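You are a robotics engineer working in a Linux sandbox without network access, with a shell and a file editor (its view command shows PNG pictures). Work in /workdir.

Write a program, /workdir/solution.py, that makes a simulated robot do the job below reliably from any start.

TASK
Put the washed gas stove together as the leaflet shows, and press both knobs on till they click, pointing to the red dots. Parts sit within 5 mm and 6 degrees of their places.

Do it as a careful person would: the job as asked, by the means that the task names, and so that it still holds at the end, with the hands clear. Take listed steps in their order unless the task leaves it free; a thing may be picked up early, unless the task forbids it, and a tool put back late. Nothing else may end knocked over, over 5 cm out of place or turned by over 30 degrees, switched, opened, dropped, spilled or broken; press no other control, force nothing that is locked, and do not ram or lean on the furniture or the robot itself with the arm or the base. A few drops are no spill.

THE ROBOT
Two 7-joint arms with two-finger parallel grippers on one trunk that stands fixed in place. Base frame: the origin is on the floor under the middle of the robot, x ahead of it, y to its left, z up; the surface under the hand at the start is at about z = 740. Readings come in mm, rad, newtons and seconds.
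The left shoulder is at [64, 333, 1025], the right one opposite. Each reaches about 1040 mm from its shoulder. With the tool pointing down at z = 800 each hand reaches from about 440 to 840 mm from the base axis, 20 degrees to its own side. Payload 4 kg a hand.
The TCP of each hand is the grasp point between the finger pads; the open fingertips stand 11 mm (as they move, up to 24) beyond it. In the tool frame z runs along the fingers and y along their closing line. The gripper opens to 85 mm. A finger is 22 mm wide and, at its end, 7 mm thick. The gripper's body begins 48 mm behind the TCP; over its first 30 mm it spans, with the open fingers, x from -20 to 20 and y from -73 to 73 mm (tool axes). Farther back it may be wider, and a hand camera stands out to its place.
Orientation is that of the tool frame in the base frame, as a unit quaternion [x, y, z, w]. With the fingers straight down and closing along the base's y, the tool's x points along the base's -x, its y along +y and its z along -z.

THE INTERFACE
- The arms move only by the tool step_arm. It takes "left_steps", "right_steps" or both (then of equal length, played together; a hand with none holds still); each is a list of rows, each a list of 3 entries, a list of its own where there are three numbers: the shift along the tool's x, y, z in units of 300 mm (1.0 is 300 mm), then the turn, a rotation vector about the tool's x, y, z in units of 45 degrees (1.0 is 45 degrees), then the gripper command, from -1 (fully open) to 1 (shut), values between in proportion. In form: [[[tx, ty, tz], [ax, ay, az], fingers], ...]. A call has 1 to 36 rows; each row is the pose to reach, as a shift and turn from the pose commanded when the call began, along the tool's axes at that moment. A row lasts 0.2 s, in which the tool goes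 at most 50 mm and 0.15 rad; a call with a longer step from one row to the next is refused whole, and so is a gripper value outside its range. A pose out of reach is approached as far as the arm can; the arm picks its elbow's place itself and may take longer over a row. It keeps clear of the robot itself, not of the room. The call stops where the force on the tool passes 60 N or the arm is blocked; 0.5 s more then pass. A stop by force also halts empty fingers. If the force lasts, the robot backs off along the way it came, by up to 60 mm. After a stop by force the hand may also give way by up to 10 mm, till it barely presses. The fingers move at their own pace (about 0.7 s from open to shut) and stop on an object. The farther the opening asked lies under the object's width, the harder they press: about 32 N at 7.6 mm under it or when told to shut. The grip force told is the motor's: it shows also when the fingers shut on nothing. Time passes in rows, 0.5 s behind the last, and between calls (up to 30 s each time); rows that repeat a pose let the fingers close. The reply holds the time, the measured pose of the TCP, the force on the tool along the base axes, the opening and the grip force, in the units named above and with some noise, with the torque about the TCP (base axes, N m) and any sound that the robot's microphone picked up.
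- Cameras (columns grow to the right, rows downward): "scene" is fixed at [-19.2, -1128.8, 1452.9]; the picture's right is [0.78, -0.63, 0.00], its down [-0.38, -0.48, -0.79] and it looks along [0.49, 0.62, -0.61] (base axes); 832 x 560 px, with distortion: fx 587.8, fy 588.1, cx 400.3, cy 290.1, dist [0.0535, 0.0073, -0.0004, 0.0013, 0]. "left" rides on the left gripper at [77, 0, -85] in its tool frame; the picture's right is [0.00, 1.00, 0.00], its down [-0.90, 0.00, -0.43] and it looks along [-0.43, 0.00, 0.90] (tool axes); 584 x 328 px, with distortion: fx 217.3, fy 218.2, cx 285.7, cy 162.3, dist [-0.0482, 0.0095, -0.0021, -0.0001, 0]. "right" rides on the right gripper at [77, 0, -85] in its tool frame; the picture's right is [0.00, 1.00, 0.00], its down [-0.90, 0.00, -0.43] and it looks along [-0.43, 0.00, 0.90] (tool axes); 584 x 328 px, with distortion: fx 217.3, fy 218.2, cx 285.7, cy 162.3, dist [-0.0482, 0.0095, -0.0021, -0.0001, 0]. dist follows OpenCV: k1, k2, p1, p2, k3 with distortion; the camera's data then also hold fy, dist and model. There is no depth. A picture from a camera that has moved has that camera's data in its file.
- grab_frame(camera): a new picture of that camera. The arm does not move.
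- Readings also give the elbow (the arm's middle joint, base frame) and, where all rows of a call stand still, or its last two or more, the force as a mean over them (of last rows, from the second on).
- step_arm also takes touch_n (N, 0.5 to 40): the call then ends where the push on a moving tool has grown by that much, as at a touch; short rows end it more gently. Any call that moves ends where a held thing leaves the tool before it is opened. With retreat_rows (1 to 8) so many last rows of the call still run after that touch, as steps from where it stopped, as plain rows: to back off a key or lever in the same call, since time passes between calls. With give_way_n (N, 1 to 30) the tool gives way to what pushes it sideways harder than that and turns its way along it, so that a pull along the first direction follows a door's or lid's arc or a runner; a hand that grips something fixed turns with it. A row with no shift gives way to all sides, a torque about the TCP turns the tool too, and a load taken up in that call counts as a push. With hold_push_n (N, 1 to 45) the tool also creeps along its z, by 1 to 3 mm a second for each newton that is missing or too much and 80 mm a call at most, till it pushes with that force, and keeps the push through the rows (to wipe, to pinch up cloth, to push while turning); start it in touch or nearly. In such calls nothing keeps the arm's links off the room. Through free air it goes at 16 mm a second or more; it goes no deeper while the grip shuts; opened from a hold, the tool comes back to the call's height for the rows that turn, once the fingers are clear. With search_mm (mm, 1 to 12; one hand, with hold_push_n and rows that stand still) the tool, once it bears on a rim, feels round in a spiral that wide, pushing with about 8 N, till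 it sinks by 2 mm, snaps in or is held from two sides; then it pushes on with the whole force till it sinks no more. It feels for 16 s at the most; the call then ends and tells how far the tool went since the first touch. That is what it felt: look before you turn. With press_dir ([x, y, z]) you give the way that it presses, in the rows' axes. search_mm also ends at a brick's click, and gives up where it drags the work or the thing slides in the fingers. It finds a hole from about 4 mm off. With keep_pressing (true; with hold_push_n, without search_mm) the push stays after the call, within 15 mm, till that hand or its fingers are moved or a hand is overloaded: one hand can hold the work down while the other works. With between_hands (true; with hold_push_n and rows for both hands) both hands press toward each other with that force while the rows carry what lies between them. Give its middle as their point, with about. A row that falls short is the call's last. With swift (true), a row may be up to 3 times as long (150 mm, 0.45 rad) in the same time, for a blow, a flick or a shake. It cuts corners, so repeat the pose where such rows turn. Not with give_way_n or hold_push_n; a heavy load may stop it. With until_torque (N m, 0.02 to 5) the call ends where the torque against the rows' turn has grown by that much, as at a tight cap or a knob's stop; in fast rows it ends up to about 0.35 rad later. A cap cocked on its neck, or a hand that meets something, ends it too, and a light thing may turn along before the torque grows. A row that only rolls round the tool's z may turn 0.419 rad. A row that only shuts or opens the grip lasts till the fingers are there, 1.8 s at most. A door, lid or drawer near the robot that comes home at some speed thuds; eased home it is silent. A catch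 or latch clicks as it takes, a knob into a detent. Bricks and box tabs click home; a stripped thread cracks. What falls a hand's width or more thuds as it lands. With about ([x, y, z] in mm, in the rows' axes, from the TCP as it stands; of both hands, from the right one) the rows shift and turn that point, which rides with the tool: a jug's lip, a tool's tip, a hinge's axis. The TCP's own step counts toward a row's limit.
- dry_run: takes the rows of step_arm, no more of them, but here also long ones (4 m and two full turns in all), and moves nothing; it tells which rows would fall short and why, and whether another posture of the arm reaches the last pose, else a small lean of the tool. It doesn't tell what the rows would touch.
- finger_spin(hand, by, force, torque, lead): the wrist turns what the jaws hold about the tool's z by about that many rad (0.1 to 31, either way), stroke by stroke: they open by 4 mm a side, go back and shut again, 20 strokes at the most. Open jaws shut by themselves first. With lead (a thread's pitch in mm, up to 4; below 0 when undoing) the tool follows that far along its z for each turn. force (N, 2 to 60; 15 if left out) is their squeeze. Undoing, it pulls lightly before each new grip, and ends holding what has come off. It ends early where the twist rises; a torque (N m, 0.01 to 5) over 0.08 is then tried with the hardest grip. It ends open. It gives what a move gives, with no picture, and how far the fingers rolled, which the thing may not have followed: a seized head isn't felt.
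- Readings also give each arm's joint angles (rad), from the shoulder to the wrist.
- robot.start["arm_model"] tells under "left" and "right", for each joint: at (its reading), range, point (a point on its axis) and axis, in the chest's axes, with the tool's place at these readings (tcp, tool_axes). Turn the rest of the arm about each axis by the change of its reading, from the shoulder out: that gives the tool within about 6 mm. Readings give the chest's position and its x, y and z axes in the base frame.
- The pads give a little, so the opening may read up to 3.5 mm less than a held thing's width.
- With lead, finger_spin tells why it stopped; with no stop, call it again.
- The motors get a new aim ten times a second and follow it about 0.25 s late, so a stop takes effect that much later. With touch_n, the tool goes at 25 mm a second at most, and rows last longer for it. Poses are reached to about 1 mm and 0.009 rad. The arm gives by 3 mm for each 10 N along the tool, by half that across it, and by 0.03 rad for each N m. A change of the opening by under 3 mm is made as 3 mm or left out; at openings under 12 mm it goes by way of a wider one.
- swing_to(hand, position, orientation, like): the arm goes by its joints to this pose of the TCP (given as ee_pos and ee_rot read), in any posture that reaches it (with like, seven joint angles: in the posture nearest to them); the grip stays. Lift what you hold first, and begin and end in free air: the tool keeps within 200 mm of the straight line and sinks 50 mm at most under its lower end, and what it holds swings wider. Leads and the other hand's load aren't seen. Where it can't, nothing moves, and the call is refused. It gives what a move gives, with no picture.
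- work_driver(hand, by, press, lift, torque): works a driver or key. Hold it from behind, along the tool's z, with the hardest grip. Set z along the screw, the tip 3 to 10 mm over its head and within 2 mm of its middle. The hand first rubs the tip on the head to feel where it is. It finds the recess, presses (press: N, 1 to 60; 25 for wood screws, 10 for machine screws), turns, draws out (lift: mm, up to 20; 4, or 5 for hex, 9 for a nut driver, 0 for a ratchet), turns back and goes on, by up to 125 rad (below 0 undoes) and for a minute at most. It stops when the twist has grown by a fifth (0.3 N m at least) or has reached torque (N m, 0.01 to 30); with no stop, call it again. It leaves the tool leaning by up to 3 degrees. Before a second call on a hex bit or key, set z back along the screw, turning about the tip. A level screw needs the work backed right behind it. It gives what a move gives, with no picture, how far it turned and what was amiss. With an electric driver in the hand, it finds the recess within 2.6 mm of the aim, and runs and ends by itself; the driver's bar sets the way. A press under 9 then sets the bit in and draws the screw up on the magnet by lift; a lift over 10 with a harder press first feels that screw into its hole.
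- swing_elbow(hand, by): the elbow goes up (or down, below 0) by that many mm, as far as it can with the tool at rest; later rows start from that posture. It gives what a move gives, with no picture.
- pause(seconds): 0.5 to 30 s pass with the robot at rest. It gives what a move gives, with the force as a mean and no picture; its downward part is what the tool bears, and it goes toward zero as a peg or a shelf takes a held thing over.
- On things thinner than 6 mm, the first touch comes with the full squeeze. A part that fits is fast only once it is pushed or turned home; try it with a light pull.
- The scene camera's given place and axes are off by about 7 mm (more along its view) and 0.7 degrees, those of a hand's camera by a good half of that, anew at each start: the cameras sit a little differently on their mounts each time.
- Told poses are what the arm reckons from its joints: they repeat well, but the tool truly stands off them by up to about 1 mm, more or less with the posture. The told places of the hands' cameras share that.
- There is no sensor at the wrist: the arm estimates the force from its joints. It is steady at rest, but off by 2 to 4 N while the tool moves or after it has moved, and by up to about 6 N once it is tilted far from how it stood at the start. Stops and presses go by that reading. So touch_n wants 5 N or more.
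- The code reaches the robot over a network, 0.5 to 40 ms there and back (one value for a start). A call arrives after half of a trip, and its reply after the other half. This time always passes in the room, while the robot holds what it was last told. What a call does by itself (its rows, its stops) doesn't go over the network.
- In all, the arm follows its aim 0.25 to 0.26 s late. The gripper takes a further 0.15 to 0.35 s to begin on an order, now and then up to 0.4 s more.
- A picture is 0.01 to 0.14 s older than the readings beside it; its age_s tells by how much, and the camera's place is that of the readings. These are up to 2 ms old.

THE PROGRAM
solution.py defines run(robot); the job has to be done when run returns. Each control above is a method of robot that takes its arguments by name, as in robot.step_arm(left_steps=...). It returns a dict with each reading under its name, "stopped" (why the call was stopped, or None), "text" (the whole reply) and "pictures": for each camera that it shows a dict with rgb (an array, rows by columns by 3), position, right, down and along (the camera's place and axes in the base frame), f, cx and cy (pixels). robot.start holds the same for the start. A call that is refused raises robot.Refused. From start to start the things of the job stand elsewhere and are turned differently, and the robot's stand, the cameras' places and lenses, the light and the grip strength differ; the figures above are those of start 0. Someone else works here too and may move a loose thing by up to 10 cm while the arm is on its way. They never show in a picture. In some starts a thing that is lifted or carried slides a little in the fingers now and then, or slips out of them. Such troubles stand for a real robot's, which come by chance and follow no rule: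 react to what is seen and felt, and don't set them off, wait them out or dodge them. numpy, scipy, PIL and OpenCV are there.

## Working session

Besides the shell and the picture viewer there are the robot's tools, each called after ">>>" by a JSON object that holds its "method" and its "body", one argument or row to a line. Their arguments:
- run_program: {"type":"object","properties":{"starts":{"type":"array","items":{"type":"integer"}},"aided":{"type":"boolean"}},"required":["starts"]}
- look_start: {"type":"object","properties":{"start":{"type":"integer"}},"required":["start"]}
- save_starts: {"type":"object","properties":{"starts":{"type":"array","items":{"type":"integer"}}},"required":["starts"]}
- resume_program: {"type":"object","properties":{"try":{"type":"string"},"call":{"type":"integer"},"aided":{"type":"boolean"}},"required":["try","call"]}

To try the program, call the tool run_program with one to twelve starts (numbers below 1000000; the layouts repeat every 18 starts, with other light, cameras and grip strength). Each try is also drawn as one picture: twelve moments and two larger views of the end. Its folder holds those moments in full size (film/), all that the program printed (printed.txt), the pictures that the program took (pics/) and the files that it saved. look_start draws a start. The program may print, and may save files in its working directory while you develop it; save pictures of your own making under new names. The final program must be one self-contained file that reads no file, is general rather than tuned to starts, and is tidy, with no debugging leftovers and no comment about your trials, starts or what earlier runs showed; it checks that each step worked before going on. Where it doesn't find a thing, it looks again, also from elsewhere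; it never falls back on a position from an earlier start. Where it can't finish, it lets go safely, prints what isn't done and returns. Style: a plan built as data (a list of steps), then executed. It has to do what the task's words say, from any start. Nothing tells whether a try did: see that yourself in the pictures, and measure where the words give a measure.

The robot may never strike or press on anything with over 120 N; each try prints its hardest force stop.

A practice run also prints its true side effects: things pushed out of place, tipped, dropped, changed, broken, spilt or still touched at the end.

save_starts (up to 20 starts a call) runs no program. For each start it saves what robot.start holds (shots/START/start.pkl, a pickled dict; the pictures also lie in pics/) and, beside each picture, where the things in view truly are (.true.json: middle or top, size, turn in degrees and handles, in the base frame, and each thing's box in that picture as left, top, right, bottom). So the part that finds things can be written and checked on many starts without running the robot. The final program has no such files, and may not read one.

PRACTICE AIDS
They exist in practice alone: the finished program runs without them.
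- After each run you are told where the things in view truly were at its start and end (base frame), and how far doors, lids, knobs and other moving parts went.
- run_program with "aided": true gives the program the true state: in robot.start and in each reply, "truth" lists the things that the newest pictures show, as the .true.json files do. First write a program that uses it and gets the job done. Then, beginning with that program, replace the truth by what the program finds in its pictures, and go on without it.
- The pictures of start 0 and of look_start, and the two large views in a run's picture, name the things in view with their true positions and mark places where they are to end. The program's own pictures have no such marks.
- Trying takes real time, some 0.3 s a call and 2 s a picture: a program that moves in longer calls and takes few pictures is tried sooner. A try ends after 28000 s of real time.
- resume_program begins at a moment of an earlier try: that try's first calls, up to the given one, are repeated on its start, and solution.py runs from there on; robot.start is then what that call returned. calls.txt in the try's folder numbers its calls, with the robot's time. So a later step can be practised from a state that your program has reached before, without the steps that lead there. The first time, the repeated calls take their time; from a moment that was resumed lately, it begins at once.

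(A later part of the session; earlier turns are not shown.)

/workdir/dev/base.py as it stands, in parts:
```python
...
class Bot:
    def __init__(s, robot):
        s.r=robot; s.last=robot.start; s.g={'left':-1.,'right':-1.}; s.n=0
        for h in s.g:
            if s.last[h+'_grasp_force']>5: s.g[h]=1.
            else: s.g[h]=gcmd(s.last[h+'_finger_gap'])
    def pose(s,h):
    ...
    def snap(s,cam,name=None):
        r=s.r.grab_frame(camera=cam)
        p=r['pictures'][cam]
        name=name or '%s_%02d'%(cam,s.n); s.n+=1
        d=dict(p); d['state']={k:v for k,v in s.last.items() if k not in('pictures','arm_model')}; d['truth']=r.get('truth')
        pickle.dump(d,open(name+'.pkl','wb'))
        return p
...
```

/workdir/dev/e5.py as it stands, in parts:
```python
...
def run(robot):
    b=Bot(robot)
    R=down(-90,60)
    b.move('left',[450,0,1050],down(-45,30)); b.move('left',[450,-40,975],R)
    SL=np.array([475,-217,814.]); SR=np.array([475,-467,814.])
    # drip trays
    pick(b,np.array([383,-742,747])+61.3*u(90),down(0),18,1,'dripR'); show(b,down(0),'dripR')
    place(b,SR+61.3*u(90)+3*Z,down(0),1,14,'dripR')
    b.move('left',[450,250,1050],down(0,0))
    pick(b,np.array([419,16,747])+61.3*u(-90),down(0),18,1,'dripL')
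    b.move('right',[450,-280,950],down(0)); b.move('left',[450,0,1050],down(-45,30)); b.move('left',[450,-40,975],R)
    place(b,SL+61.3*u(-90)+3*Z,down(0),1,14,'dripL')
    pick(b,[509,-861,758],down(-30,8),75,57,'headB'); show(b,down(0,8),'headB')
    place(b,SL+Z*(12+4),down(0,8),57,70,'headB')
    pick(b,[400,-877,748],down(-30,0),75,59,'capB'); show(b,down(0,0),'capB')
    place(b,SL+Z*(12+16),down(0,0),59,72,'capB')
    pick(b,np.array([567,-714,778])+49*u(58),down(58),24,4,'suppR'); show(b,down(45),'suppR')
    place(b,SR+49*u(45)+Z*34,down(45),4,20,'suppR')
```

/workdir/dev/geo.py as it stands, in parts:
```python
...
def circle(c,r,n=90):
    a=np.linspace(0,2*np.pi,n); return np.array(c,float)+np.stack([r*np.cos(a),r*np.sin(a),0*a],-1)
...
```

View /workdir/pics/a.png

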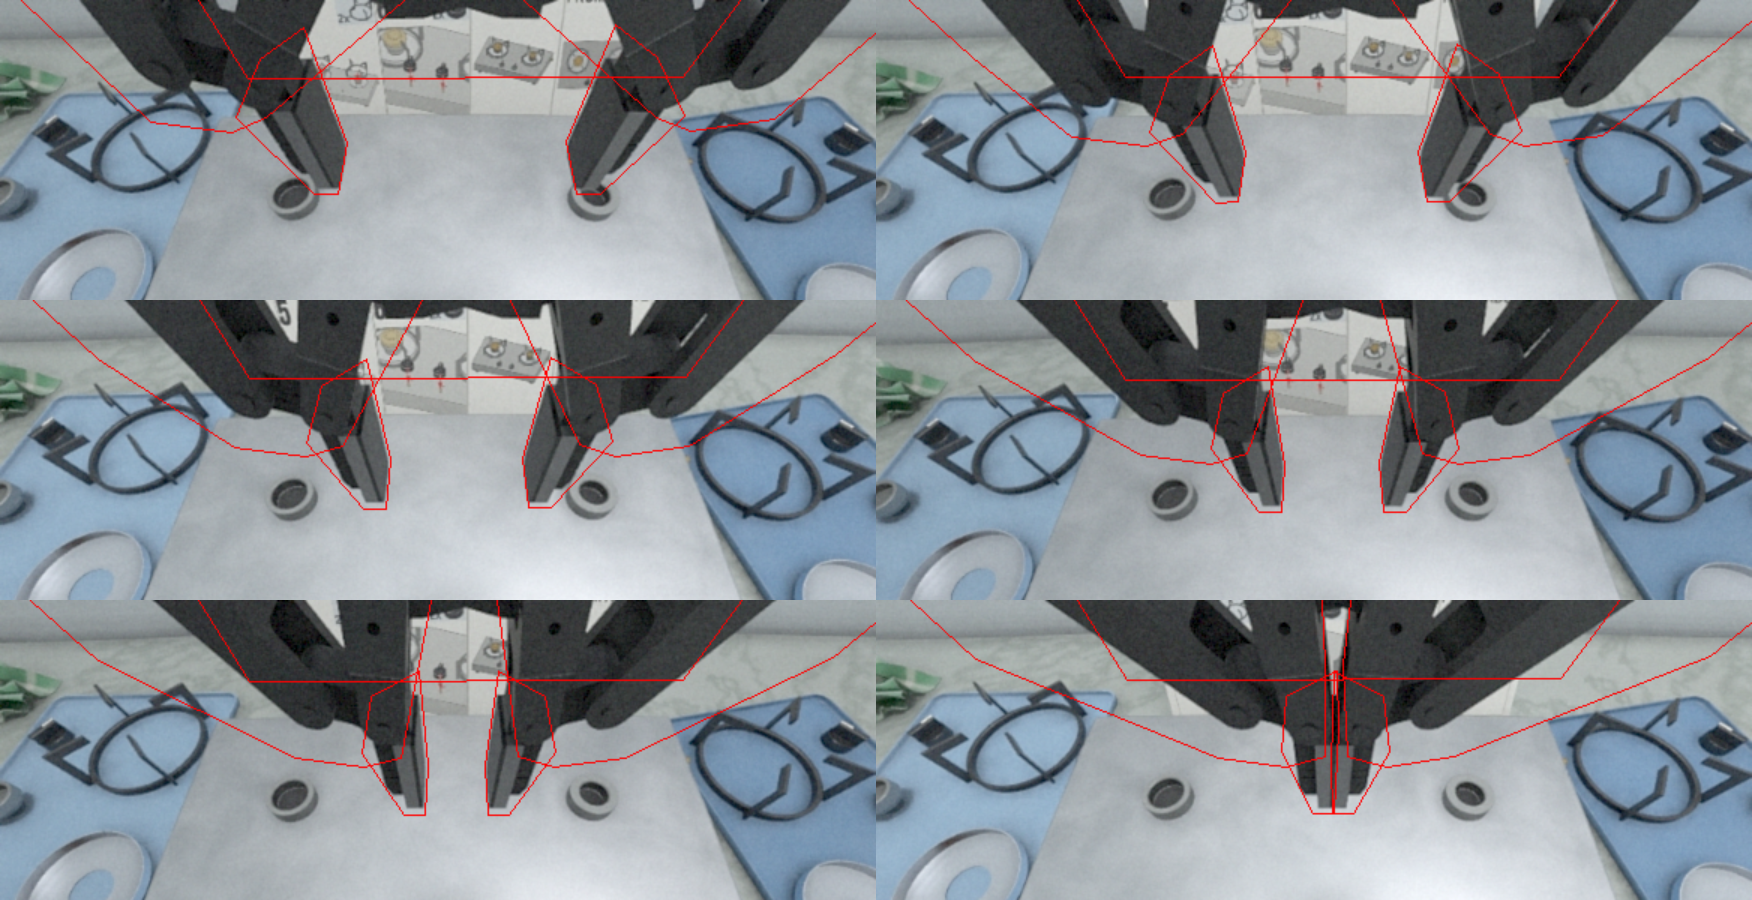

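```bash
mkdir -p /workdir/src; cd /workdir; cat > src/a_head.py <<'E'
"""Put the washed gas stove together as its leaflet shows.

The right arm does all the work and its hand camera does all the seeing. Lengths are in
mm and angles in degrees. A pose of a part is that of the middle of its underside.
"""
from dataclasses import dataclass, field

import cv2
import numpy as np
from scipy.spatial.transform import Rotation

X, Y, Z = np.eye(3)


# ----------------------------------------------------------------------------- geometry

def turn(axis, angle):
    """Matrix of a turn about a unit axis."""
    return Rotation.from_rotvec(np.radians(angle) * axis).as_matrix()


def tilt(vector):
    """Matrix of a rotation vector in degrees."""
    return Rotation.from_rotvec(np.radians(vector)).as_matrix()


def heading(angle):
    a = np.radians(angle)
    return np.stack([np.cos(a), np.sin(a), np.zeros_like(a)], -1)


def wrap(angle, period=360.0):
    return (angle + period / 2) % period - period / 2


def apart(a, b):
    """Horizontal distance."""
    return np.linalg.norm((np.asarray(a) - b)[..., :2], axis=-1)


@dataclass(frozen=True)
class Pose:
    p: np.ndarray
    R: np.ndarray = field(default_factory=lambda: np.eye(3))

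    def __matmul__(self, other):
        return Pose(self.at(other.p), self.R @ other.R)

    def at(self, points):
        return self.p + np.asarray(points, float) @ self.R.T

    def inverse(self):
        return Pose(-self.R.T @ self.p, self.R.T)

    def shifted(self, by):
        return Pose(self.p + by, self.R)

    def nudged(self, x):
        """Shifted by x[:3] and turned about its own origin by x[3:6], along the outer axes."""
        return Pose(self.p + x[:3], tilt(x[3:6]) @ self.R)

    @property
    def yaw(self):
        return np.degrees(np.arctan2(self.R[1, 0] - self.R[0, 1], self.R[0, 0] + self.R[1, 1]))

    @property
    def slant(self):
        return np.degrees(np.arccos(np.clip(self.R[2, 2], -1, 1)))


def level_pose(p, yaw=0.0):
    return Pose(np.asarray(p, float), turn(Z, yaw))

E
cat > src/b_shapes.py <<'E'

# ----------------------------------------------------------------------------- outlines

DARK, LIGHT, GOLD, ANY = range(4)       # what the inner side of an edge is, against its outer side


class Outline:
    """Sample points of a thing's edges.

    Each sample has an origin, a level outward direction and a profile of (outward, up)
    corners. The corner that stands out farthest as seen from the camera makes the edge.
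    """

    def __init__(self, origin, out, profile, look):
        self.origin, self.out, self.profile, self.look = origin, out, profile, look
        self.along = np.cross(Z, out)

    def _arrays(self):
        return self.origin, self.out, self.profile, self.look

    def __add__(self, other):
        return Outline(*(np.concatenate(pair) for pair in zip(self._arrays(), other._arrays())))

    def thinned(self, step):
        return Outline(*(a[::step] for a in self._arrays()))

    def moved(self, by):
        return Outline(self.origin + by, *self._arrays()[1:])


def samples(origin, out, profile, look):
    corners = np.array((profile + profile[-1:] * 3)[:4], float)
    return Outline(origin, out, np.tile(corners, (len(out), 1, 1)), np.full(len(out), look))


def rim(profile, look, count=60):
    """Outer edge of a round thing with a profile of (radius, height) corners."""
    out = heading(np.arange(count) * 360.0 / count)
    return samples(0 * out, out, profile, look)


def bore(profile, look, count=60):
    """Inner edge of a round thing."""
    out = heading(np.arange(count) * 360.0 / count)
    return samples(0 * out, -out, [(-r, h) for r, h in profile], look)


def spoke(angle, start, end, profile, look, count=8):
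    """Both long edges of a radial bar with a profile of (half width, height) corners."""
    origin = np.linspace(start, end, count)[:, None] * heading(angle)
    sides = [samples(origin, np.tile(heading(angle + a), (count, 1)), profile, look) for a in (90.0, -90.0)]
    return sides[0] + sides[1]

E
cat > src/c_parts.py <<'E'

# ----------------------------------------------------------------------------- the things

@dataclass(frozen=True)
class Grip:
    """Where the fingers take a part."""
    width: float            # of what lies between the pads
    opening: float          # on the way down
    tips: float             # height of the fingertips over the part's underside
    hold: float             # height of the middle of the gripped face
    beside: float = 0.0     # from the part's axis, along the closing line
    ahead: float = 0.0      # from the part's axis, away from the camera
    period: float = 0.0     # the hand lines up with the part in such steps; 0 for any yaw
    leans: tuple = (0,)


@dataclass(frozen=True, eq=False)
class Kind:
    name: str
    radius: float
    height: float
    body: Outline           # edges that look the same at any yaw
    grip: Grip
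    seat: float             # height of its underside over the stove's top, once fitted
    entry: float            # height of its underside when it first meets the stove
    marks: Outline = None   # edges that tell its yaw
    period: float = 0.0

    @property
    def outline(self):
        return self.body + self.marks if self.marks else self.body


LEANS = (0, 8, -8, 16, -16, 24, -24, 32, -32, 40, -40)


def burner_head(name, r):
    body = rim([(r, 26), (r, 17)], ANY) + bore([(r - 5, 26)], LIGHT)
    return Kind(name, r, 26, body, Grip(2 * r, 2 * r + 20, 12, 21, leans=LEANS), seat=2.5, entry=11.5)


def burner_cap(name, r):
    body = rim([(r, 5.5), (r, 13), (0.8 * r, 16)], GOLD)
    return Kind(name, r, 20, body, Grip(2 * r, 2 * r + 20, 4, 9, leans=LEANS), seat=22.5, entry=28.5)


DRIP_TRAY = Kind("drip tray", 62, 13, rim([(62, 12.5)], ANY, 90) + bore([(22, 2)], ANY),
                 Grip(4, 18, 7.5, 10, beside=61.3), seat=0, entry=11.5)
LARGE_HEAD, SMALL_HEAD = burner_head("large burner head", 28.5), burner_head("small burner head", 23)
LARGE_CAP, SMALL_CAP = burner_cap("large burner cap", 29.5), burner_cap("small burner cap", 24)
ARMS = [spoke(a, 40, 76, [(2, 42), (2, 52)], DARK) for a in (0.0, 90.0, 180.0, 270.0)]
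SUPPORT = Kind("pan support", 80, 52, rim([(71, 0), (71, 8)], DARK) + bore([(65, 0), (65, 8)], DARK),
               Grip(4, 24, 34, 47, ahead=50, period=90, leans=LEANS[:5]), seat=0, entry=13,
               marks=sum(ARMS[1:], ARMS[0]), period=90)
KNOB = Kind("knob", 18, 24, rim([(17.5, 0), (17.5, 12)], DARK), Grip(10, 26, 15, 19, period=180),
            seat=2.5, entry=15, marks=spoke(0.0, 4.5, 15, [(1.75, 24)], LIGHT), period=360)
KNOB_BY_BASE = Grip(35, 54, 3.5, 8, leans=LEANS)
KINDS = (DRIP_TRAY, LARGE_HEAD, SMALL_HEAD, LARGE_CAP, SMALL_CAP, SUPPORT, KNOB)

# The stove's frame lies on its top, midway between the sockets, with x to the back.
LEFT, RIGHT = 1, -1
COUNTER_Z = 740.0
TRAY_FLOOR = 4.0
STOVE_HEIGHT = 74.5
SOCKET_AT = {side: np.array([0, 125.0 * side, 0]) for side in (LEFT, RIGHT)}
STEM_AT = {side: np.array([-123, 45.0 * side, 0]) for side in (LEFT, RIGHT)}
SOCKET = {LEFT: rim([(15.0, 11.5)], DARK, 40), RIGHT: rim([(12.2, 11.5)], DARK, 40)}
STEM = rim([(3, 0), (3, 13), (1.8, 14)], GOLD, 24)
STOVE = (SOCKET[LEFT].moved(SOCKET_AT[LEFT]) + SOCKET[RIGHT].moved(SOCKET_AT[RIGHT])
         + STEM.moved(STEM_AT[LEFT]) + STEM.moved(STEM_AT[RIGHT]))

E
cat > src/d_see.py <<'E'

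# ----------------------------------------------------------------------------- the hand

CAMERA_AT = np.array([77.0, 0, -85])


def tip_length(gap):
    """How far the fingertips stand beyond the TCP at this opening."""
    return 24.3 - 57 + np.sqrt(57 ** 2 - (gap / 2 - 5) ** 2)


def hand_solids(gap):
    """Corners of convex solids that hold the fingers, their links and the palm (tool frame)."""
    y, t = gap / 2, tip_length(gap)
    finger = ((y - 0.5, t - 1), (y + 8, t - 1), (y + 16, t - 36), (y - 0.5, t - 45))
    link = ((y + 1, t - 43), (y + 14, t - 39), (y + 33, t - 43), (y / 2 + 50, -50), (60, -75), (5, -75))
    solids = [[(x, side * a, b) for x in (-half, half) for a, b in corners]
              for side in (1, -1) for half, corners in ((12, finger), (19, link))]
    solids.append([(x, a, b) for x in (-20, 20) for a in (-35, 35) for b in (-56, -80)])
    return [np.array(s, float) for s in solids]


# ----------------------------------------------------------------------------- seeing

class View:
    """A picture of the hand camera without its distortion, with maps of its edges."""

    SIZE = (640, 360)

    def __init__(self, picture, tool, gap, mount):
        self.tool, self.gap, self.f = tool, gap, picture["f"]
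        self.middle = np.array(self.SIZE) / 2
        axes = np.array([picture["right"], picture["down"], picture["along"]], float).T
        self.told = Pose(tool.at(CAMERA_AT), Rotation.from_matrix(axes).as_matrix())
        self.camera = self.told @ mount
        lens = np.array([[self.f, 0, picture["cx"]], [0, picture.get("fy", self.f), picture["cy"]], [0, 0, 1]])
        ideal = np.array([[self.f, 0, self.middle[0]], [0, self.f, self.middle[1]], [0, 0, 1]])
        u, v = cv2.initUndistortRectifyMap(lens, np.array(picture.get("dist", [0] * 5), float), None,
                                           ideal, self.SIZE, cv2.CV_32FC1)
        rgb = np.asarray(picture["rgb"], np.float32)
        self.rgb = cv2.GaussianBlur(cv2.remap(rgb, u, v, cv2.INTER_CUBIC, borderMode=cv2.BORDER_REPLICATE),
                                    (0, 0), 0.6)
        self.free = ((u > 2) & (v > 2) & (u < rgb.shape[1] - 3) & (v < rgb.shape[0] - 3)).astype(np.uint8)
        for solid in hand_solids(gap):
            self.hide(tool.at(solid))
        self._map_edges()

    def _map_edges(self):
        grey = self.rgb.mean(2)
        gold = self.rgb[..., :2].mean(2) - self.rgb[..., 2]
        self.tones = np.dstack([-grey, grey, gold, self.rgb])
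        self.level = cv2.GaussianBlur(grey, (0, 0), 2) + 15
        soft = cv2.GaussianBlur(self.tones, (0, 0), 0.6)
        du, dv = (cv2.Sobel(soft, cv2.CV_32F, *d, scale=1 / 8) / self.level[..., None] for d in ((1, 0), (0, 1)))
        slope = du + 1j * dv
        floor = 0.025 ** 2
        signed = -slope[..., :3] / np.sqrt(np.abs(slope[..., :3]) ** 2 + floor)
        either = (slope[..., 3:] ** 2).mean(2) / ((np.abs(slope[..., 3:]) ** 2).mean(2) + floor)
        self.edges = np.dstack([signed, either]).astype(np.complex64)

    def pixels(self, points):
        q = self.camera.inverse().at(points)
        return self.middle + self.f * q[..., :2] / np.maximum(q[..., 2:], 5)

    def hide(self, points):
        """Leave out the part of the picture that a convex solid covers."""
        cv2.fillConvexPoly(self.free, cv2.convexHull(np.round(self.pixels(points)).astype(np.int32)), 0)

    def cells(self, uv):
        """Row and column of the nearest pixels, and whether they show the room."""
        col = np.clip(np.rint(uv[..., 0]), 0, self.SIZE[0] - 1).astype(np.int32)
        row = np.clip(np.rint(uv[..., 1]), 0, self.SIZE[1] - 1).astype(np.int32)
        return row, col, self.free[row, col] > 0

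    def sees(self, points):
        return self.cells(self.pixels(points))[2]

    def grain(self, point):
        """Size of a pixel at this point."""
        return np.linalg.norm(self.camera.p - point) / self.f

    def trace(self, outline, p, R, camera=None):
        """Pixels and outward normals of an outline, for one or many positions p."""
        camera = camera or self.camera
        eye = (camera.p - p) @ R
        beyond = eye @ outline.out.T - (outline.origin * outline.out).sum(1)
        spread = ((outline.profile[..., 0] - beyond[..., None])
                  / np.abs(eye[..., 2, None, None] - outline.profile[..., 1]))
        corner = outline.profile[np.arange(len(outline.out)), spread.argmax(-1)]
        axes = R.T @ camera.R
        q = (outline.origin + outline.out * corner[..., :1] + Z * corner[..., 1:] - eye[..., None, :]) @ axes
        along = outline.along @ axes
        normal = ((q[..., 2] * along[:, 1] - q[..., 1] * along[:, 2])
                  - 1j * (q[..., 2] * along[:, 0] - q[..., 0] * along[:, 2]))
        normal *= -np.sign(eye[..., 2:]) / np.maximum(np.abs(normal), 1e-9)
        return self.middle + self.f * q[..., :2] / np.maximum(q[..., 2:], 5), normal

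    def match(self, outline, p, R, shown=0.7):
        """How well the picture's edges follow the outline: 0 for chance, 1 at best."""
        uv, normal = self.trace(outline, p, R)
        row, col, free = self.cells(uv)
        normal = np.where(outline.look == ANY, normal ** 2, normal)
        agree = (self.edges[row, col, outline.look] * normal.conj()).real
        return (agree * free).sum(-1) / np.maximum(free.sum(-1), shown * len(outline.out))

    def nearest_edges(self, outline, uv, normal, reach):
        """The strongest fitting edge within reach along each normal, and a weight for it."""
        steps = np.arange(-reach - 0.75, reach + 0.76, 0.25)
        across = np.stack([normal.real, normal.imag], -1)
        line = (uv[:, None] + steps[:, None] * across[:, None]).astype(np.float32)
        tones = np.dstack([cv2.remap(self.tones[..., k:k + 3], line[..., 0], line[..., 1], cv2.INTER_CUBIC)
                           for k in (0, 3)])
        drop = tones[:, :-4] - tones[:, 4:]
        drop[..., ANY] = np.sqrt((drop[..., 3:] ** 2).mean(-1))
        index = np.arange(len(uv))
        drop = drop[index, :, outline.look]
        k = drop[:, 1:-1].argmax(1) + 1
        a, b, c = drop[index, k - 1], drop[index, k], drop[index, k + 1]
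        offset = steps[k + 2] + 0.125 * (a - c) / np.minimum(a - 2 * b + c, -1e-6)
        found = uv + np.clip(offset, -reach, reach)[:, None] * across
        row, col, free = self.cells(found)
        strength = np.maximum(b, 0) / self.level[row, col]
        return found, across, free * (b >= a) * (b >= c) * strength ** 2 / (strength ** 2 + 0.04 ** 2)


def adjust(scene, leeway, reaches=(3, 2, 1.5, 1.5)):
    """Least-squares fit of outlines to the edges of pictures.

    scene(x) lists (view, camera, outline, pose) for the unknowns x, which are expected within
    leeway of zero. Edges may all lie a little outside or inside; that is fitted too.
    """
    leeway = np.append(np.maximum(leeway, 1e-4), 0.3)
    x = np.zeros(len(leeway))

    def traced(x):
        return [(view, outline, *view.trace(outline, pose.p, pose.R, camera))
                for view, camera, outline, pose in scene(x[:-1])]

    for reach in reaches:
        edges = [view.nearest_edges(outline, uv, normal, reach) for view, outline, uv, normal in traced(x)]
        found, across, weight = (np.concatenate(part) for part in zip(*edges))

        def misfit(x):
            return ((np.concatenate([t[2] for t in traced(x)]) - found) * across).sum(1) + x[-1]

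        error = misfit(x)
        slopes = np.stack([np.clip((misfit(x + 1e-3 * e) - error) / 1e-3, -50, 50) for e in np.eye(len(x))], 1)
        step = np.zeros(len(x))
        for scale in np.geomspace(reach / 2, reach / 5, 5):
            w = weight / (1 + ((error + slopes @ step) / scale) ** 2) ** 2 / 0.5 ** 2
            step = -np.linalg.solve((slopes.T * w) @ slopes + np.diag(leeway ** -2),
                                    (slopes.T * w) @ error + x * leeway ** -2)
        x += step
    return x[:-1]


def refine(view, outline, pose, leeway):
    """The pose near this one that fits best; leeway is for shifts and turns along the base axes."""
    return pose.nudged(adjust(lambda x: [(view, None, outline, pose.nudged(x))], leeway))


def scan(view, outline, centre, reach, R=np.eye(3), count=1, spacing=15.0):
    """The best places for an outline on the level of centre, within reach of it."""
    step = 1.6 * view.grain(centre)
    line = step * np.arange(-int(reach / step) - 1, int(reach / step) + 2)
    grid = centre + (line[:, None, None] * X + line[None, :, None] * Y).reshape(-1, 3)
    uv = view.pixels(grid)
    grid = grid[(apart(grid, centre) < reach + step) & (np.abs(uv - view.middle) < view.middle).all(1)]
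    if not len(grid):
        return []
    few = outline.thinned(max(1, len(outline.out) // 30))
    score = np.concatenate([view.match(few, part, R) for part in np.array_split(grid, len(grid) // 1000 + 1)])
    best = []
    while len(best) < count and score.max() > 0.2:
        best.append(grid[score.argmax()])
        score[apart(grid, best[-1]) < spacing] = 0
    return best


@dataclass
class Sighting:
    kind: Kind
    pose: Pose
    score: float


RESTING = (5, 5, 1, 0.5, 0.5, 5)        # leeway of a thing that stands on a known level


def examine(view, kind, p):
    """Fit a part that stands near p."""
    pose = refine(view, kind.body, Pose(p), RESTING)
    if kind.marks:
        poses = [level_pose(pose.p, yaw) for yaw in np.arange(0, kind.period, 3.0)]
        pose = max(poses, key=lambda q: view.match(kind.marks, q.p, q.R))
        pose = refine(view, kind.outline, pose, RESTING)
    return Sighting(kind, pose, view.match(kind.outline, pose.p, pose.R))

E
cat > dev/lib.py <<'E'
import pickle,glob,json,sys,time
from PIL import Image
for _f in sorted(glob.glob('/workdir/src/*.py')): exec(compile(open(_f).read(),_f,'exec'))
def load(f): return pickle.load(open(f,'rb'))
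def tool_of(st,h='right'): return Pose(np.array(st[h+'_ee_pos'],float),Rotation.from_quat(st[h+'_ee_rot']).as_matrix())
NOM=Pose(np.zeros(3))
def mount_of(x): return NOM.nudged(np.asarray(x,float))
def pview(f,mount=NOM):
    p=load(f); st=p['state']; v=View(p,tool_of(st),st['right_finger_gap'],mount); v.truth=p.get('truth'); return v
def sview(i,h):
    s=load(f'/workdir/shots/{i}/start.pkl'); v=View(s['pictures'][h],tool_of(s,h),s[h+'_finger_gap'],NOM)
    v.truth=json.load(open(f'/workdir/shots/{i}/pics/000_{h}.true.json'))['things']; return v
TN={'drip tray':DRIP_TRAY,'large burner head':LARGE_HEAD,'small burner head':SMALL_HEAD,'large brass burner cap':LARGE_CAP,'small brass burner cap':SMALL_CAP,'pan support':SUPPORT,'stove knob':KNOB}
def draw(v,items,centre=None,half=70,sc=4,gamma=0.8):
    if centre is None: u0,v0,w,h=0,0,640,360
    else:
        u,vv=v.pixels(np.array(centre,float)); u0,v0,w,h=int(u-half),int(vv-half),2*half,2*half
    im=cv2.warpAffine(v.rgb,np.array([[sc,0,-u0*sc],[0,sc,-v0*sc]],float),(int(w*sc),int(h*sc)),flags=cv2.INTER_CUBIC)
    im=np.ascontiguousarray((255*(np.clip(im,0,255)/255)**gamma).astype(np.uint8))
    cols=[(255,0,0),(0,255,0),(255,0,255),(0,255,255),(255,255,0)]
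    for k,(o,pose) in enumerate(items):
        uv,n=v.trace(o,pose.p,pose.R); free=v.cells(uv)[2]
        for q,f in zip((uv-[u0,v0])*sc,free): cv2.circle(im,(int(round(q[0])),int(round(q[1]))),1,cols[k%5] if f else (90,90,255),-1)
    return np.ascontiguousarray(im[::-1,::-1])
def label(im,t):
    cv2.putText(im,t,(4,14),0,0.5,(255,0,255),1); return im
def sheet(ims,cols,out='/workdir/pics/a.png'):
    h=max(i.shape[0] for i in ims);w=max(i.shape[1] for i in ims)
    W=np.zeros(((len(ims)+cols-1)//cols*h,cols*w,3),np.uint8)
    for k,im in enumerate(ims): W[k//cols*h:k//cols*h+im.shape[0],k%cols*w:k%cols*w+im.shape[1]]=im
    Image.fromarray(W).save(out)
np.set_printoptions(precision=2,suppress=True,linewidth=200)
E
cat > dev/t.py <<'E'
exec(open('/workdir/dev/lib.py').read())
for i in (0,2,7,9,10):
  for h in ('left','right'):
    v=sview(i,h); out=[]
    c=np.array([500,50 if h=='left' else -800,744.])
    t0=time.time()
    for k in KINDS:
        tr=[np.array(t['centre']) for t in v.truth if TN.get(t['name']) is k]
        S=[examine(v,k,p) for p in scan(v,k.body,c,300,count=4)]
        good=[s for s in S if any(apart(s.pose.p,t)<12 for t in tr)]; bad=[s.score for s in S if s not in good] if not good else [s.score for s in S if all(s is not g for g in good)]
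        out.append('%s %s/%.2f'%(k.name[:1]+k.name.split()[-1][:4],['%.2f'%s.score for s in good],max(bad+[0])))
    print(i,h,' '.join(out),round(time.time()-t0,1))
E
python dev/t.py
```

```text
0 left dtray ['0.89']/0.50 lhead []/0.75 shead ['0.80']/0.94 lcap []/0.66 scap ['0.99']/0.92 psupp ['0.88']/0.39 kknob []/0.57 1.8
0 right dtray ['0.91']/0.48 lhead ['0.63']/0.53 shead []/0.82 lcap ['0.99', '0.68']/0.81 scap []/0.85 psupp ['0.84']/0.46 kknob ['0.88']/0.72 2.0
2 left dtray ['0.89']/0.51 lhead []/0.59 shead ['0.75']/0.59 lcap []/0.60 scap ['0.99']/0.90 psupp ['0.85']/0.49 kknob []/0.64 2.6
2 right dtray ['0.85']/0.47 lhead ['0.48']/0.63 shead []/0.77 lcap ['0.99', '0.63']/0.69 scap []/0.93 psupp ['0.82']/0.40 kknob ['0.69']/0.77 1.6
7 left dtray ['0.90']/0.53 lhead []/0.74 shead ['0.79']/0.67 lcap []/0.64 scap ['0.99']/0.91 psupp ['0.86']/0.30 kknob ['0.86']/0.71 2.4
7 right dtray ['0.90']/0.49 lhead ['0.61']/0.69 shead []/0.78 lcap ['0.99']/0.71 scap []/0.97 psupp ['0.89']/0.45 kknob ['0.80']/0.77 2.3
9 left dtray []/0.54 lhead []/0.52 shead ['0.69']/0.66 lcap []/0.45 scap ['0.38']/0.90 psupp ['0.76']/0.36 kknob ['0.85']/0.71 2.4
9 right dtray ['0.84']/0.53 lhead []/0.70 shead []/0.78 lcap ['0.99', '0.99']/0.85 scap []/0.98 psupp ['0.83']/0.49 kknob []/0.77 2.5
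10 left dtray ['0.89']/0.53 lhead []/0.69 shead ['0.76']/0.85 lcap []/0.61 scap ['0.99']/0.92 psupp ['0.83']/0.40 kknob ['0.93']/0.68 2.5
10 right dtray ['0.94']/0.47 lhead ['0.46']/0.61 shead []/0.83 lcap ['0.99']/0.73 scap []/0.96 psupp ['0.79']/0.46 kknob []/0.82 3.3
```

```bash
cd /workdir; cat > dev/t.py <<'E'
exec(open('/workdir/dev/lib.py').read())
ims=[]
for i in range(18):
  row=[]
  for h in ('left','right'):
    v=sview(i,h)
    for t in v.truth:
        k=TN.get(t['name'])
        if k in (LARGE_HEAD,SMALL_HEAD,KNOB) and (t['centre'][1]>-400)==(h=='left'):
            p=np.array([*t['centre'][:2],744.])
            if not v.sees(p+12*Z): continue
            s=examine(v,k,p)
            ims.append(label(draw(v,[(k.outline,s.pose)],p+12*Z,24,4),'%d %.2f'%(i,s.score)))
            pts=p+Z*(20 if k is not KNOB else 14)+8*heading(np.arange(0,360,30.))
            r,c,f=v.cells(v.pixels(pts)); r2,c2,f2=v.cells(v.pixels(p+45*heading(np.arange(0,360,30.))))
            row.append((k.name[:5],np.median(v.rgb[r,c],0).round(),np.median(v.rgb[r2,c2],0).round(),np.median(v.rgb[v.free>0],0).round()))
  if i%2==0: print(i,*[' '.join(map(str,r))+' |' for r in row])
sheet(ims[:54],9)
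E
python dev/t.py
```

```text
0 small [72. 74. 73.] [ 91. 116. 140.] [ 99. 107. 105.] | large [91. 95. 96.] [ 78.  99. 127.] [122. 131. 133.] | knob [16. 17. 20.] [ 75. 103. 134.] [122. 131. 133.] |
2 small [59. 59. 57.] [ 68.  86. 101.] [73. 79. 77.] | knob [19. 20. 21.] [51. 61. 69.] [73. 79. 77.] | large [92. 90. 85.] [ 77.  98. 118.] [127. 129. 122.] | knob [26. 25. 26.] [ 78. 101. 126.] [127. 129. 122.] |
4 small [84. 84. 80.] [ 89. 108. 126.] [123. 125. 126.] | knob [27. 27. 27.] [ 98. 119. 140.] [123. 125. 126.] | large [85. 80. 74.] [ 77.  92. 113.] [126. 121. 114.] | knob [11. 11. 12.] [ 73.  93. 114.] [126. 121. 114.] |
6 large [102. 102.  97.] [ 90. 116. 142.] [140. 144. 141.] | knob [20. 21. 23.] [ 85. 112. 142.] [140. 144. 141.] |
8 small [72. 76. 72.] [ 78. 102. 118.] [116. 124. 122.] | knob [35. 39. 40.] [ 88. 113. 133.] [116. 124. 122.] | large [87. 89. 85.] [ 71.  95. 118.] [117. 124. 119.] | knob [15. 20. 22.] [ 71.  97. 121.] [117. 124. 119.] |
10 small [67. 66. 64.] [ 75.  89. 105.] [103. 105. 105.] | knob [21. 22. 24.] [ 74.  89. 105.] [103. 105. 105.] | large [84. 86. 84.] [ 74.  95. 119.] [122. 127. 127.] | knob [ 74.  95. 115.] [ 77. 102. 127.] [122. 127. 127.] |
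12 small [66. 70. 68.] [ 68.  88. 104.] [ 96. 105. 105.] | knob [31. 39. 46.] [ 76.  99. 116.] [ 96. 105. 105.] | large [91. 91. 86.] [ 80. 104. 127.] [132. 135. 129.] | knob [20. 24. 26.] [ 77. 104. 130.] [132. 135. 129.] |
14 small [60. 58. 56.] [67. 80. 95.] [94. 95. 96.] | knob [15. 16. 15.] [ 71.  86. 101.] [94. 95. 96.] | large [87. 89. 91.] [ 70.  92. 122.] [109. 116. 116.] | knob [21. 23. 28.] [ 71.  98. 131.] [109. 116. 116.] |
16 small [60. 64. 66.] [ 76.  99. 127.] [85. 94. 96.] | large [79. 80. 79.] [ 74.  97. 125.] [115. 119. 119.] | knob [17. 19. 22.] [ 65.  82. 106.] [115. 119. 119.] |
```

View /workdir/pics/a.png

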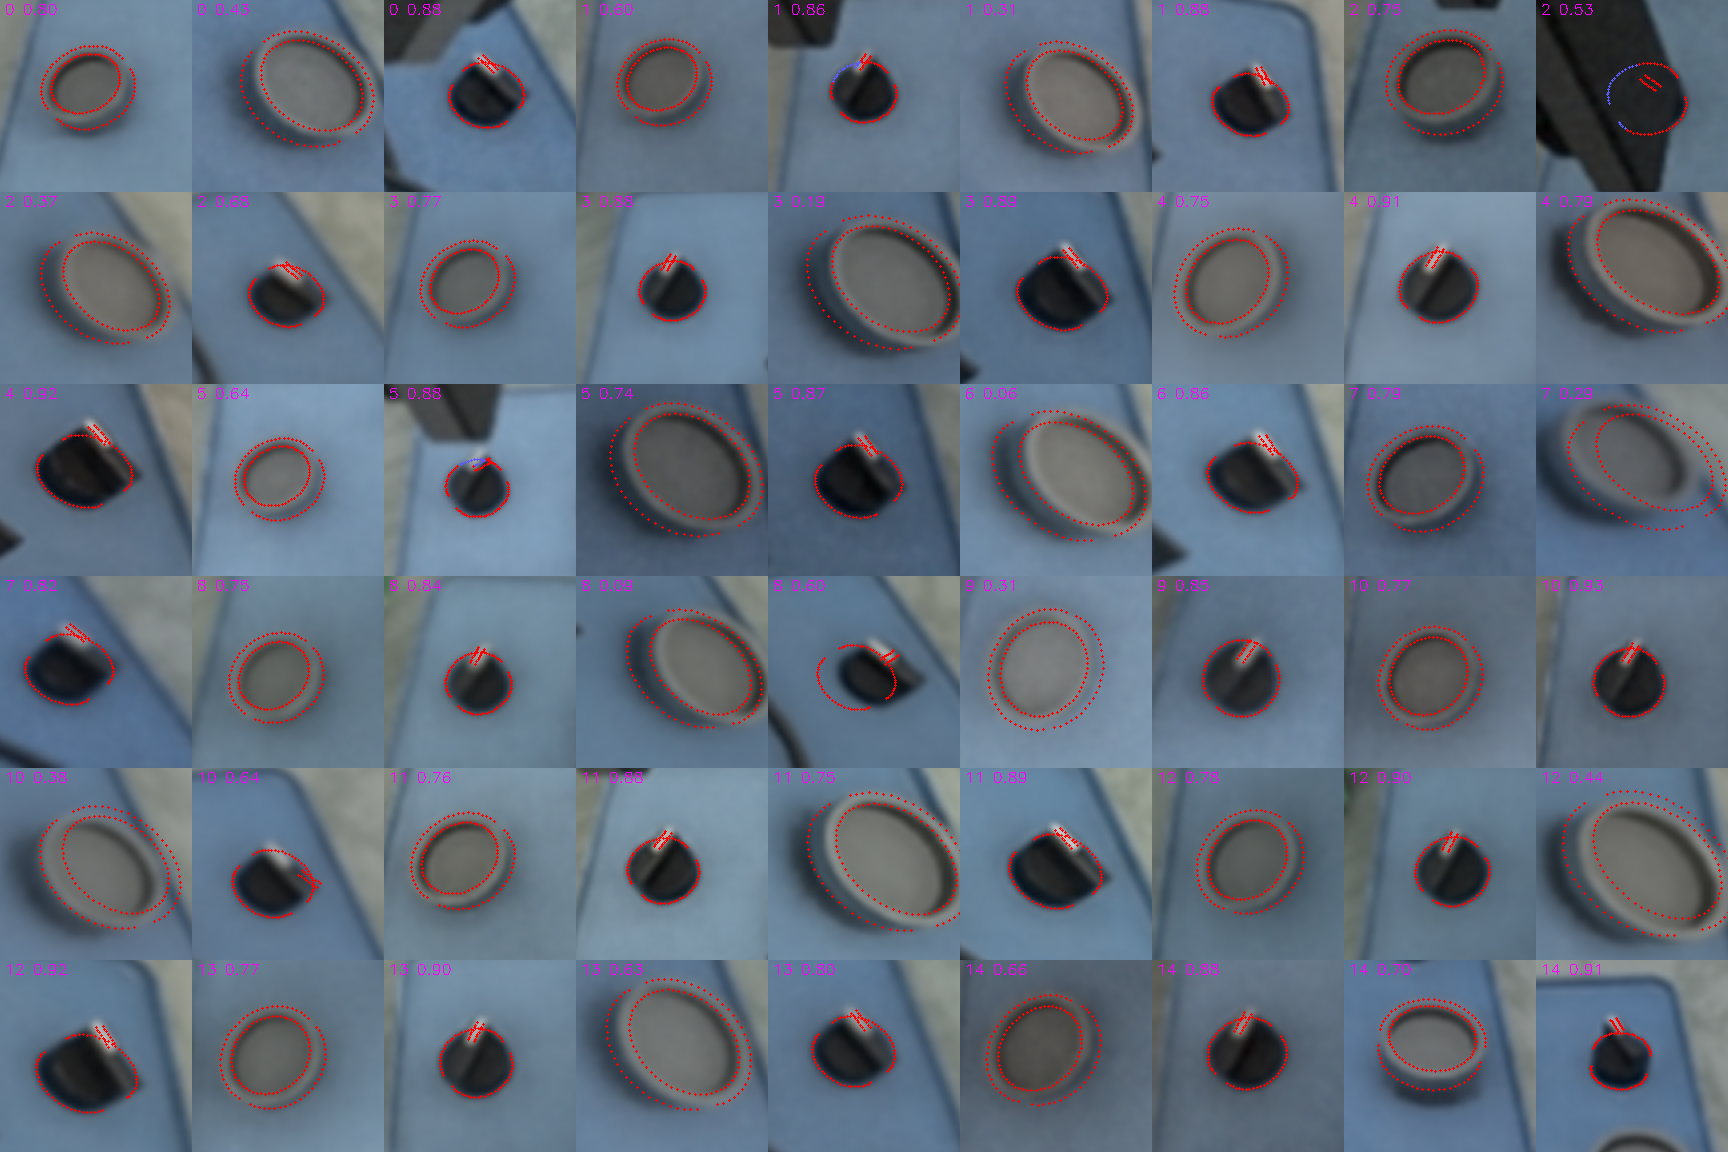

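```bash
cd /workdir; cat > src/e_arm.py <<'E'

# ----------------------------------------------------------------------------- the arm

class Mishap(Exception):
    """A step did not go as meant; it may be tried again."""


DOWN = np.diag([-1.0, 1.0, -1.0])
SHOULDER = np.array([62.0, -331, 1025])
WRIST_LENGTH = 310.0
WRIST_REACH = 712.0
YAW_RANGE = (-35.0, 275.0)


def hand_pose(p, yaw, lean=0.0):
    """Fingers down, the camera looking along yaw; a lean tips the fingers away from the camera."""
    return Pose(np.asarray(p, float), turn(Z, yaw) @ turn(Y, -lean) @ DOWN)


def hand_yaw(pose):
    middle = np.mean(YAW_RANGE)
    return middle + wrap(Pose(pose.p, pose.R @ DOWN).yaw - middle)


def viewpoint(target, distance, yaw=0.0, lean=0.0, angle=10.0):
    """Hand pose from which the camera sees the target at this angle off the tool's axis."""
    R = hand_pose(target, yaw, lean).R
    return Pose(target - R @ (CAMERA_AT + distance * (turn(Y, -angle) @ Z)), R)


def within_reach(pose):
    """The pose, drawn level toward the shoulder if the arm cannot stretch so far."""
    arm = pose.at(-WRIST_LENGTH * Z) - SHOULDER
    level = arm * [1, 1, 0]
    room = np.sqrt(max(WRIST_REACH ** 2 - arm[2] ** 2, 1.0))
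    return pose.shifted(-level * max(0.0, 1 - room / np.linalg.norm(level)))


def interpolate(start, goals, pace, spin):
    """Poses through the goals, at most pace and spin apart, never across the wrist's stop."""
    def numbers(pose):
        yaw = hand_yaw(pose)
        return np.r_[pose.p, yaw, Rotation.from_matrix(turn(Z, -yaw) @ pose.R @ DOWN).as_rotvec(degrees=True)]

    poses, a = [], numbers(start)
    for b in map(numbers, goals):
        count = int(max(np.linalg.norm(b[:3] - a[:3]) / pace, np.linalg.norm(b[3:] - a[3:]) / spin)) + 1
        poses += [Pose(c[:3], turn(Z, c[3]) @ tilt(c[4:]) @ DOWN) for c in np.linspace(a, b, count + 1)[1:]]
        a = b
    return poses


class Arm:
    """One arm of the robot and its hand camera."""

    def __init__(self, robot, side):
        self.robot, self.side, self.reply = robot, side, robot.start
        self.opening = self.gap
        self.mount = Pose(np.zeros(3))

    @property
    def pose(self):
        return Pose(np.array(self.reply[self.side + "_ee_pos"], float),
                    Rotation.from_quat(self.reply[self.side + "_ee_rot"]).as_matrix())

    @property
    def gap(self):
        return self.reply[self.side + "_finger_gap"]

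    def _steps(self, poses):
        back, fingers = self.pose.inverse(), float(np.clip(1 - 2 * self.opening / 85, -1, 1))
        rows = [[(step.p / 300).tolist(), (Rotation.from_matrix(step.R).as_rotvec(degrees=True) / 45).tolist(),
                 fingers] for step in (back @ pose for pose in poses)]
        return {self.side + "_steps": rows}

    def play(self, poses, **options):
        """Run the poses as rows; returns why the arm stopped early, or None."""
        for k in range(0, len(poses), 22):
            self.reply = self.robot.step_arm(**self._steps(poses[k:k + 22]), **options)
            if self.reply["stopped"]:
                break
        return self.reply["stopped"]

    def can_reach(self, goals):
        poses = interpolate(self.pose, goals, 120, 40)
        return "fall short" not in self.robot.dry_run(**self._steps(poses))["text"]

    def move(self, goals, pace=45.0):
        """Go through free air, and come to rest at the last goal."""
        poses, last = [], self.pose
        for goal in goals:
            poses += interpolate(last, [goal], pace, 7.5) + [goal]
            last = goal
        stopped = self.play(poses + [last] * 2)
        if stopped:
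            raise Mishap(f"the arm was stopped: {stopped}")
        if np.linalg.norm(self.pose.p - last.p) > 8:
            raise Mishap("the arm fell short of its goal")

    def settle(self, goal, pace=15.0):
        """Go to a pose nearby and take out what the joints leave over."""
        for _ in range(3):
            self.move([goal], pace)
            if np.linalg.norm(self.pose.p - goal.p) < 0.45:
                break

    def feel(self, goal, force, pace=4.0):
        """Go slowly toward a pose; returns whether something stopped the hand."""
        return bool(self.play(interpolate(self.pose, [goal], pace, 3) + [goal], touch_n=force))

    def fingers(self, opening):
        self.opening = opening
        self.play([self.pose] * 5)

    def look(self):
        picture = self.robot.grab_frame(camera=self.side)["pictures"][self.side]
        return View(picture, self.pose, self.gap, self.mount)

E
cat > dev/collect.py <<'E'

import pickle
def dump(name,obj): pickle.dump(obj,open(name+'.pkl','wb'))
def snap(arm,name):
    r=arm.robot.grab_frame(camera='right'); d=dict(r['pictures']['right'])
    d['state']={k:v for k,v in arm.reply.items() if k not in('pictures','arm_model','truth')}; d['truth']=r.get('truth'); dump(name,d); return r.get('truth')
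def run(robot):
    left,arm=Arm(robot,'left'),Arm(robot,'right')
    left.move([hand_pose([330,330,1100],0)])
    arm.opening=85
    arm.move([hand_pose([500,-400,1060],0)]); T=snap(arm,'first')
    s=[t for t in T if t['name']=='gas stove'][0]['centre']; o=np.array([s[0]+25.5,s[1]+8,814.5])
    for k,(yaw,lean,d,ang) in enumerate(((0,0,215,5),(0,-25,215,15),(0,20,215,8),(90,0,240,12),(180,0,215,20),(180,20,215,12))):
        g=viewpoint(o-45*X,d,yaw,lean,ang)
        r=robot.dry_run(**arm._steps(interpolate(arm.pose,[g],120,40)))
        if 'every' not in r['text']: print(k,r['text'][:200],list(r.keys()))
        try: arm.move([g])
        except Mishap as m: print(k,m)
        snap(arm,'cal%d'%k)
    for side in (1,-1):
        arm.move([viewpoint(np.array([o[0]+25,o[1]+side*420,744]),340,90,0,10)]); T=snap(arm,'survey%d'%side)
        for t in T:
            n=t['name']
            if any(w in n for w in('head','knob','cap','drip','support')) and (t['centre'][1]>o[1])==(side>0):
                p=np.array([*t['centre'][:2],744.]); n=n.split()[-1]
                if n in('cap','tray','support') and side>0: continue
                g=within_reach(viewpoint(p,250,30,0,10)); arm.move([g]); snap(arm,'%s%dA'%(n,side))
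                if n in ('head','knob'):
                    g=within_reach(hand_pose(p+100*Z,30)); arm.move([g]); snap(arm,'%s%dB'%(n,side)); arm.move([within_reach(g.shifted(70*Z))])
        arm.move([hand_pose([o[0],o[1]+side*300,1000],90)])
E
cat src/[a-e]*.py dev/collect.py > solution.py
```

```text
(no output)
```

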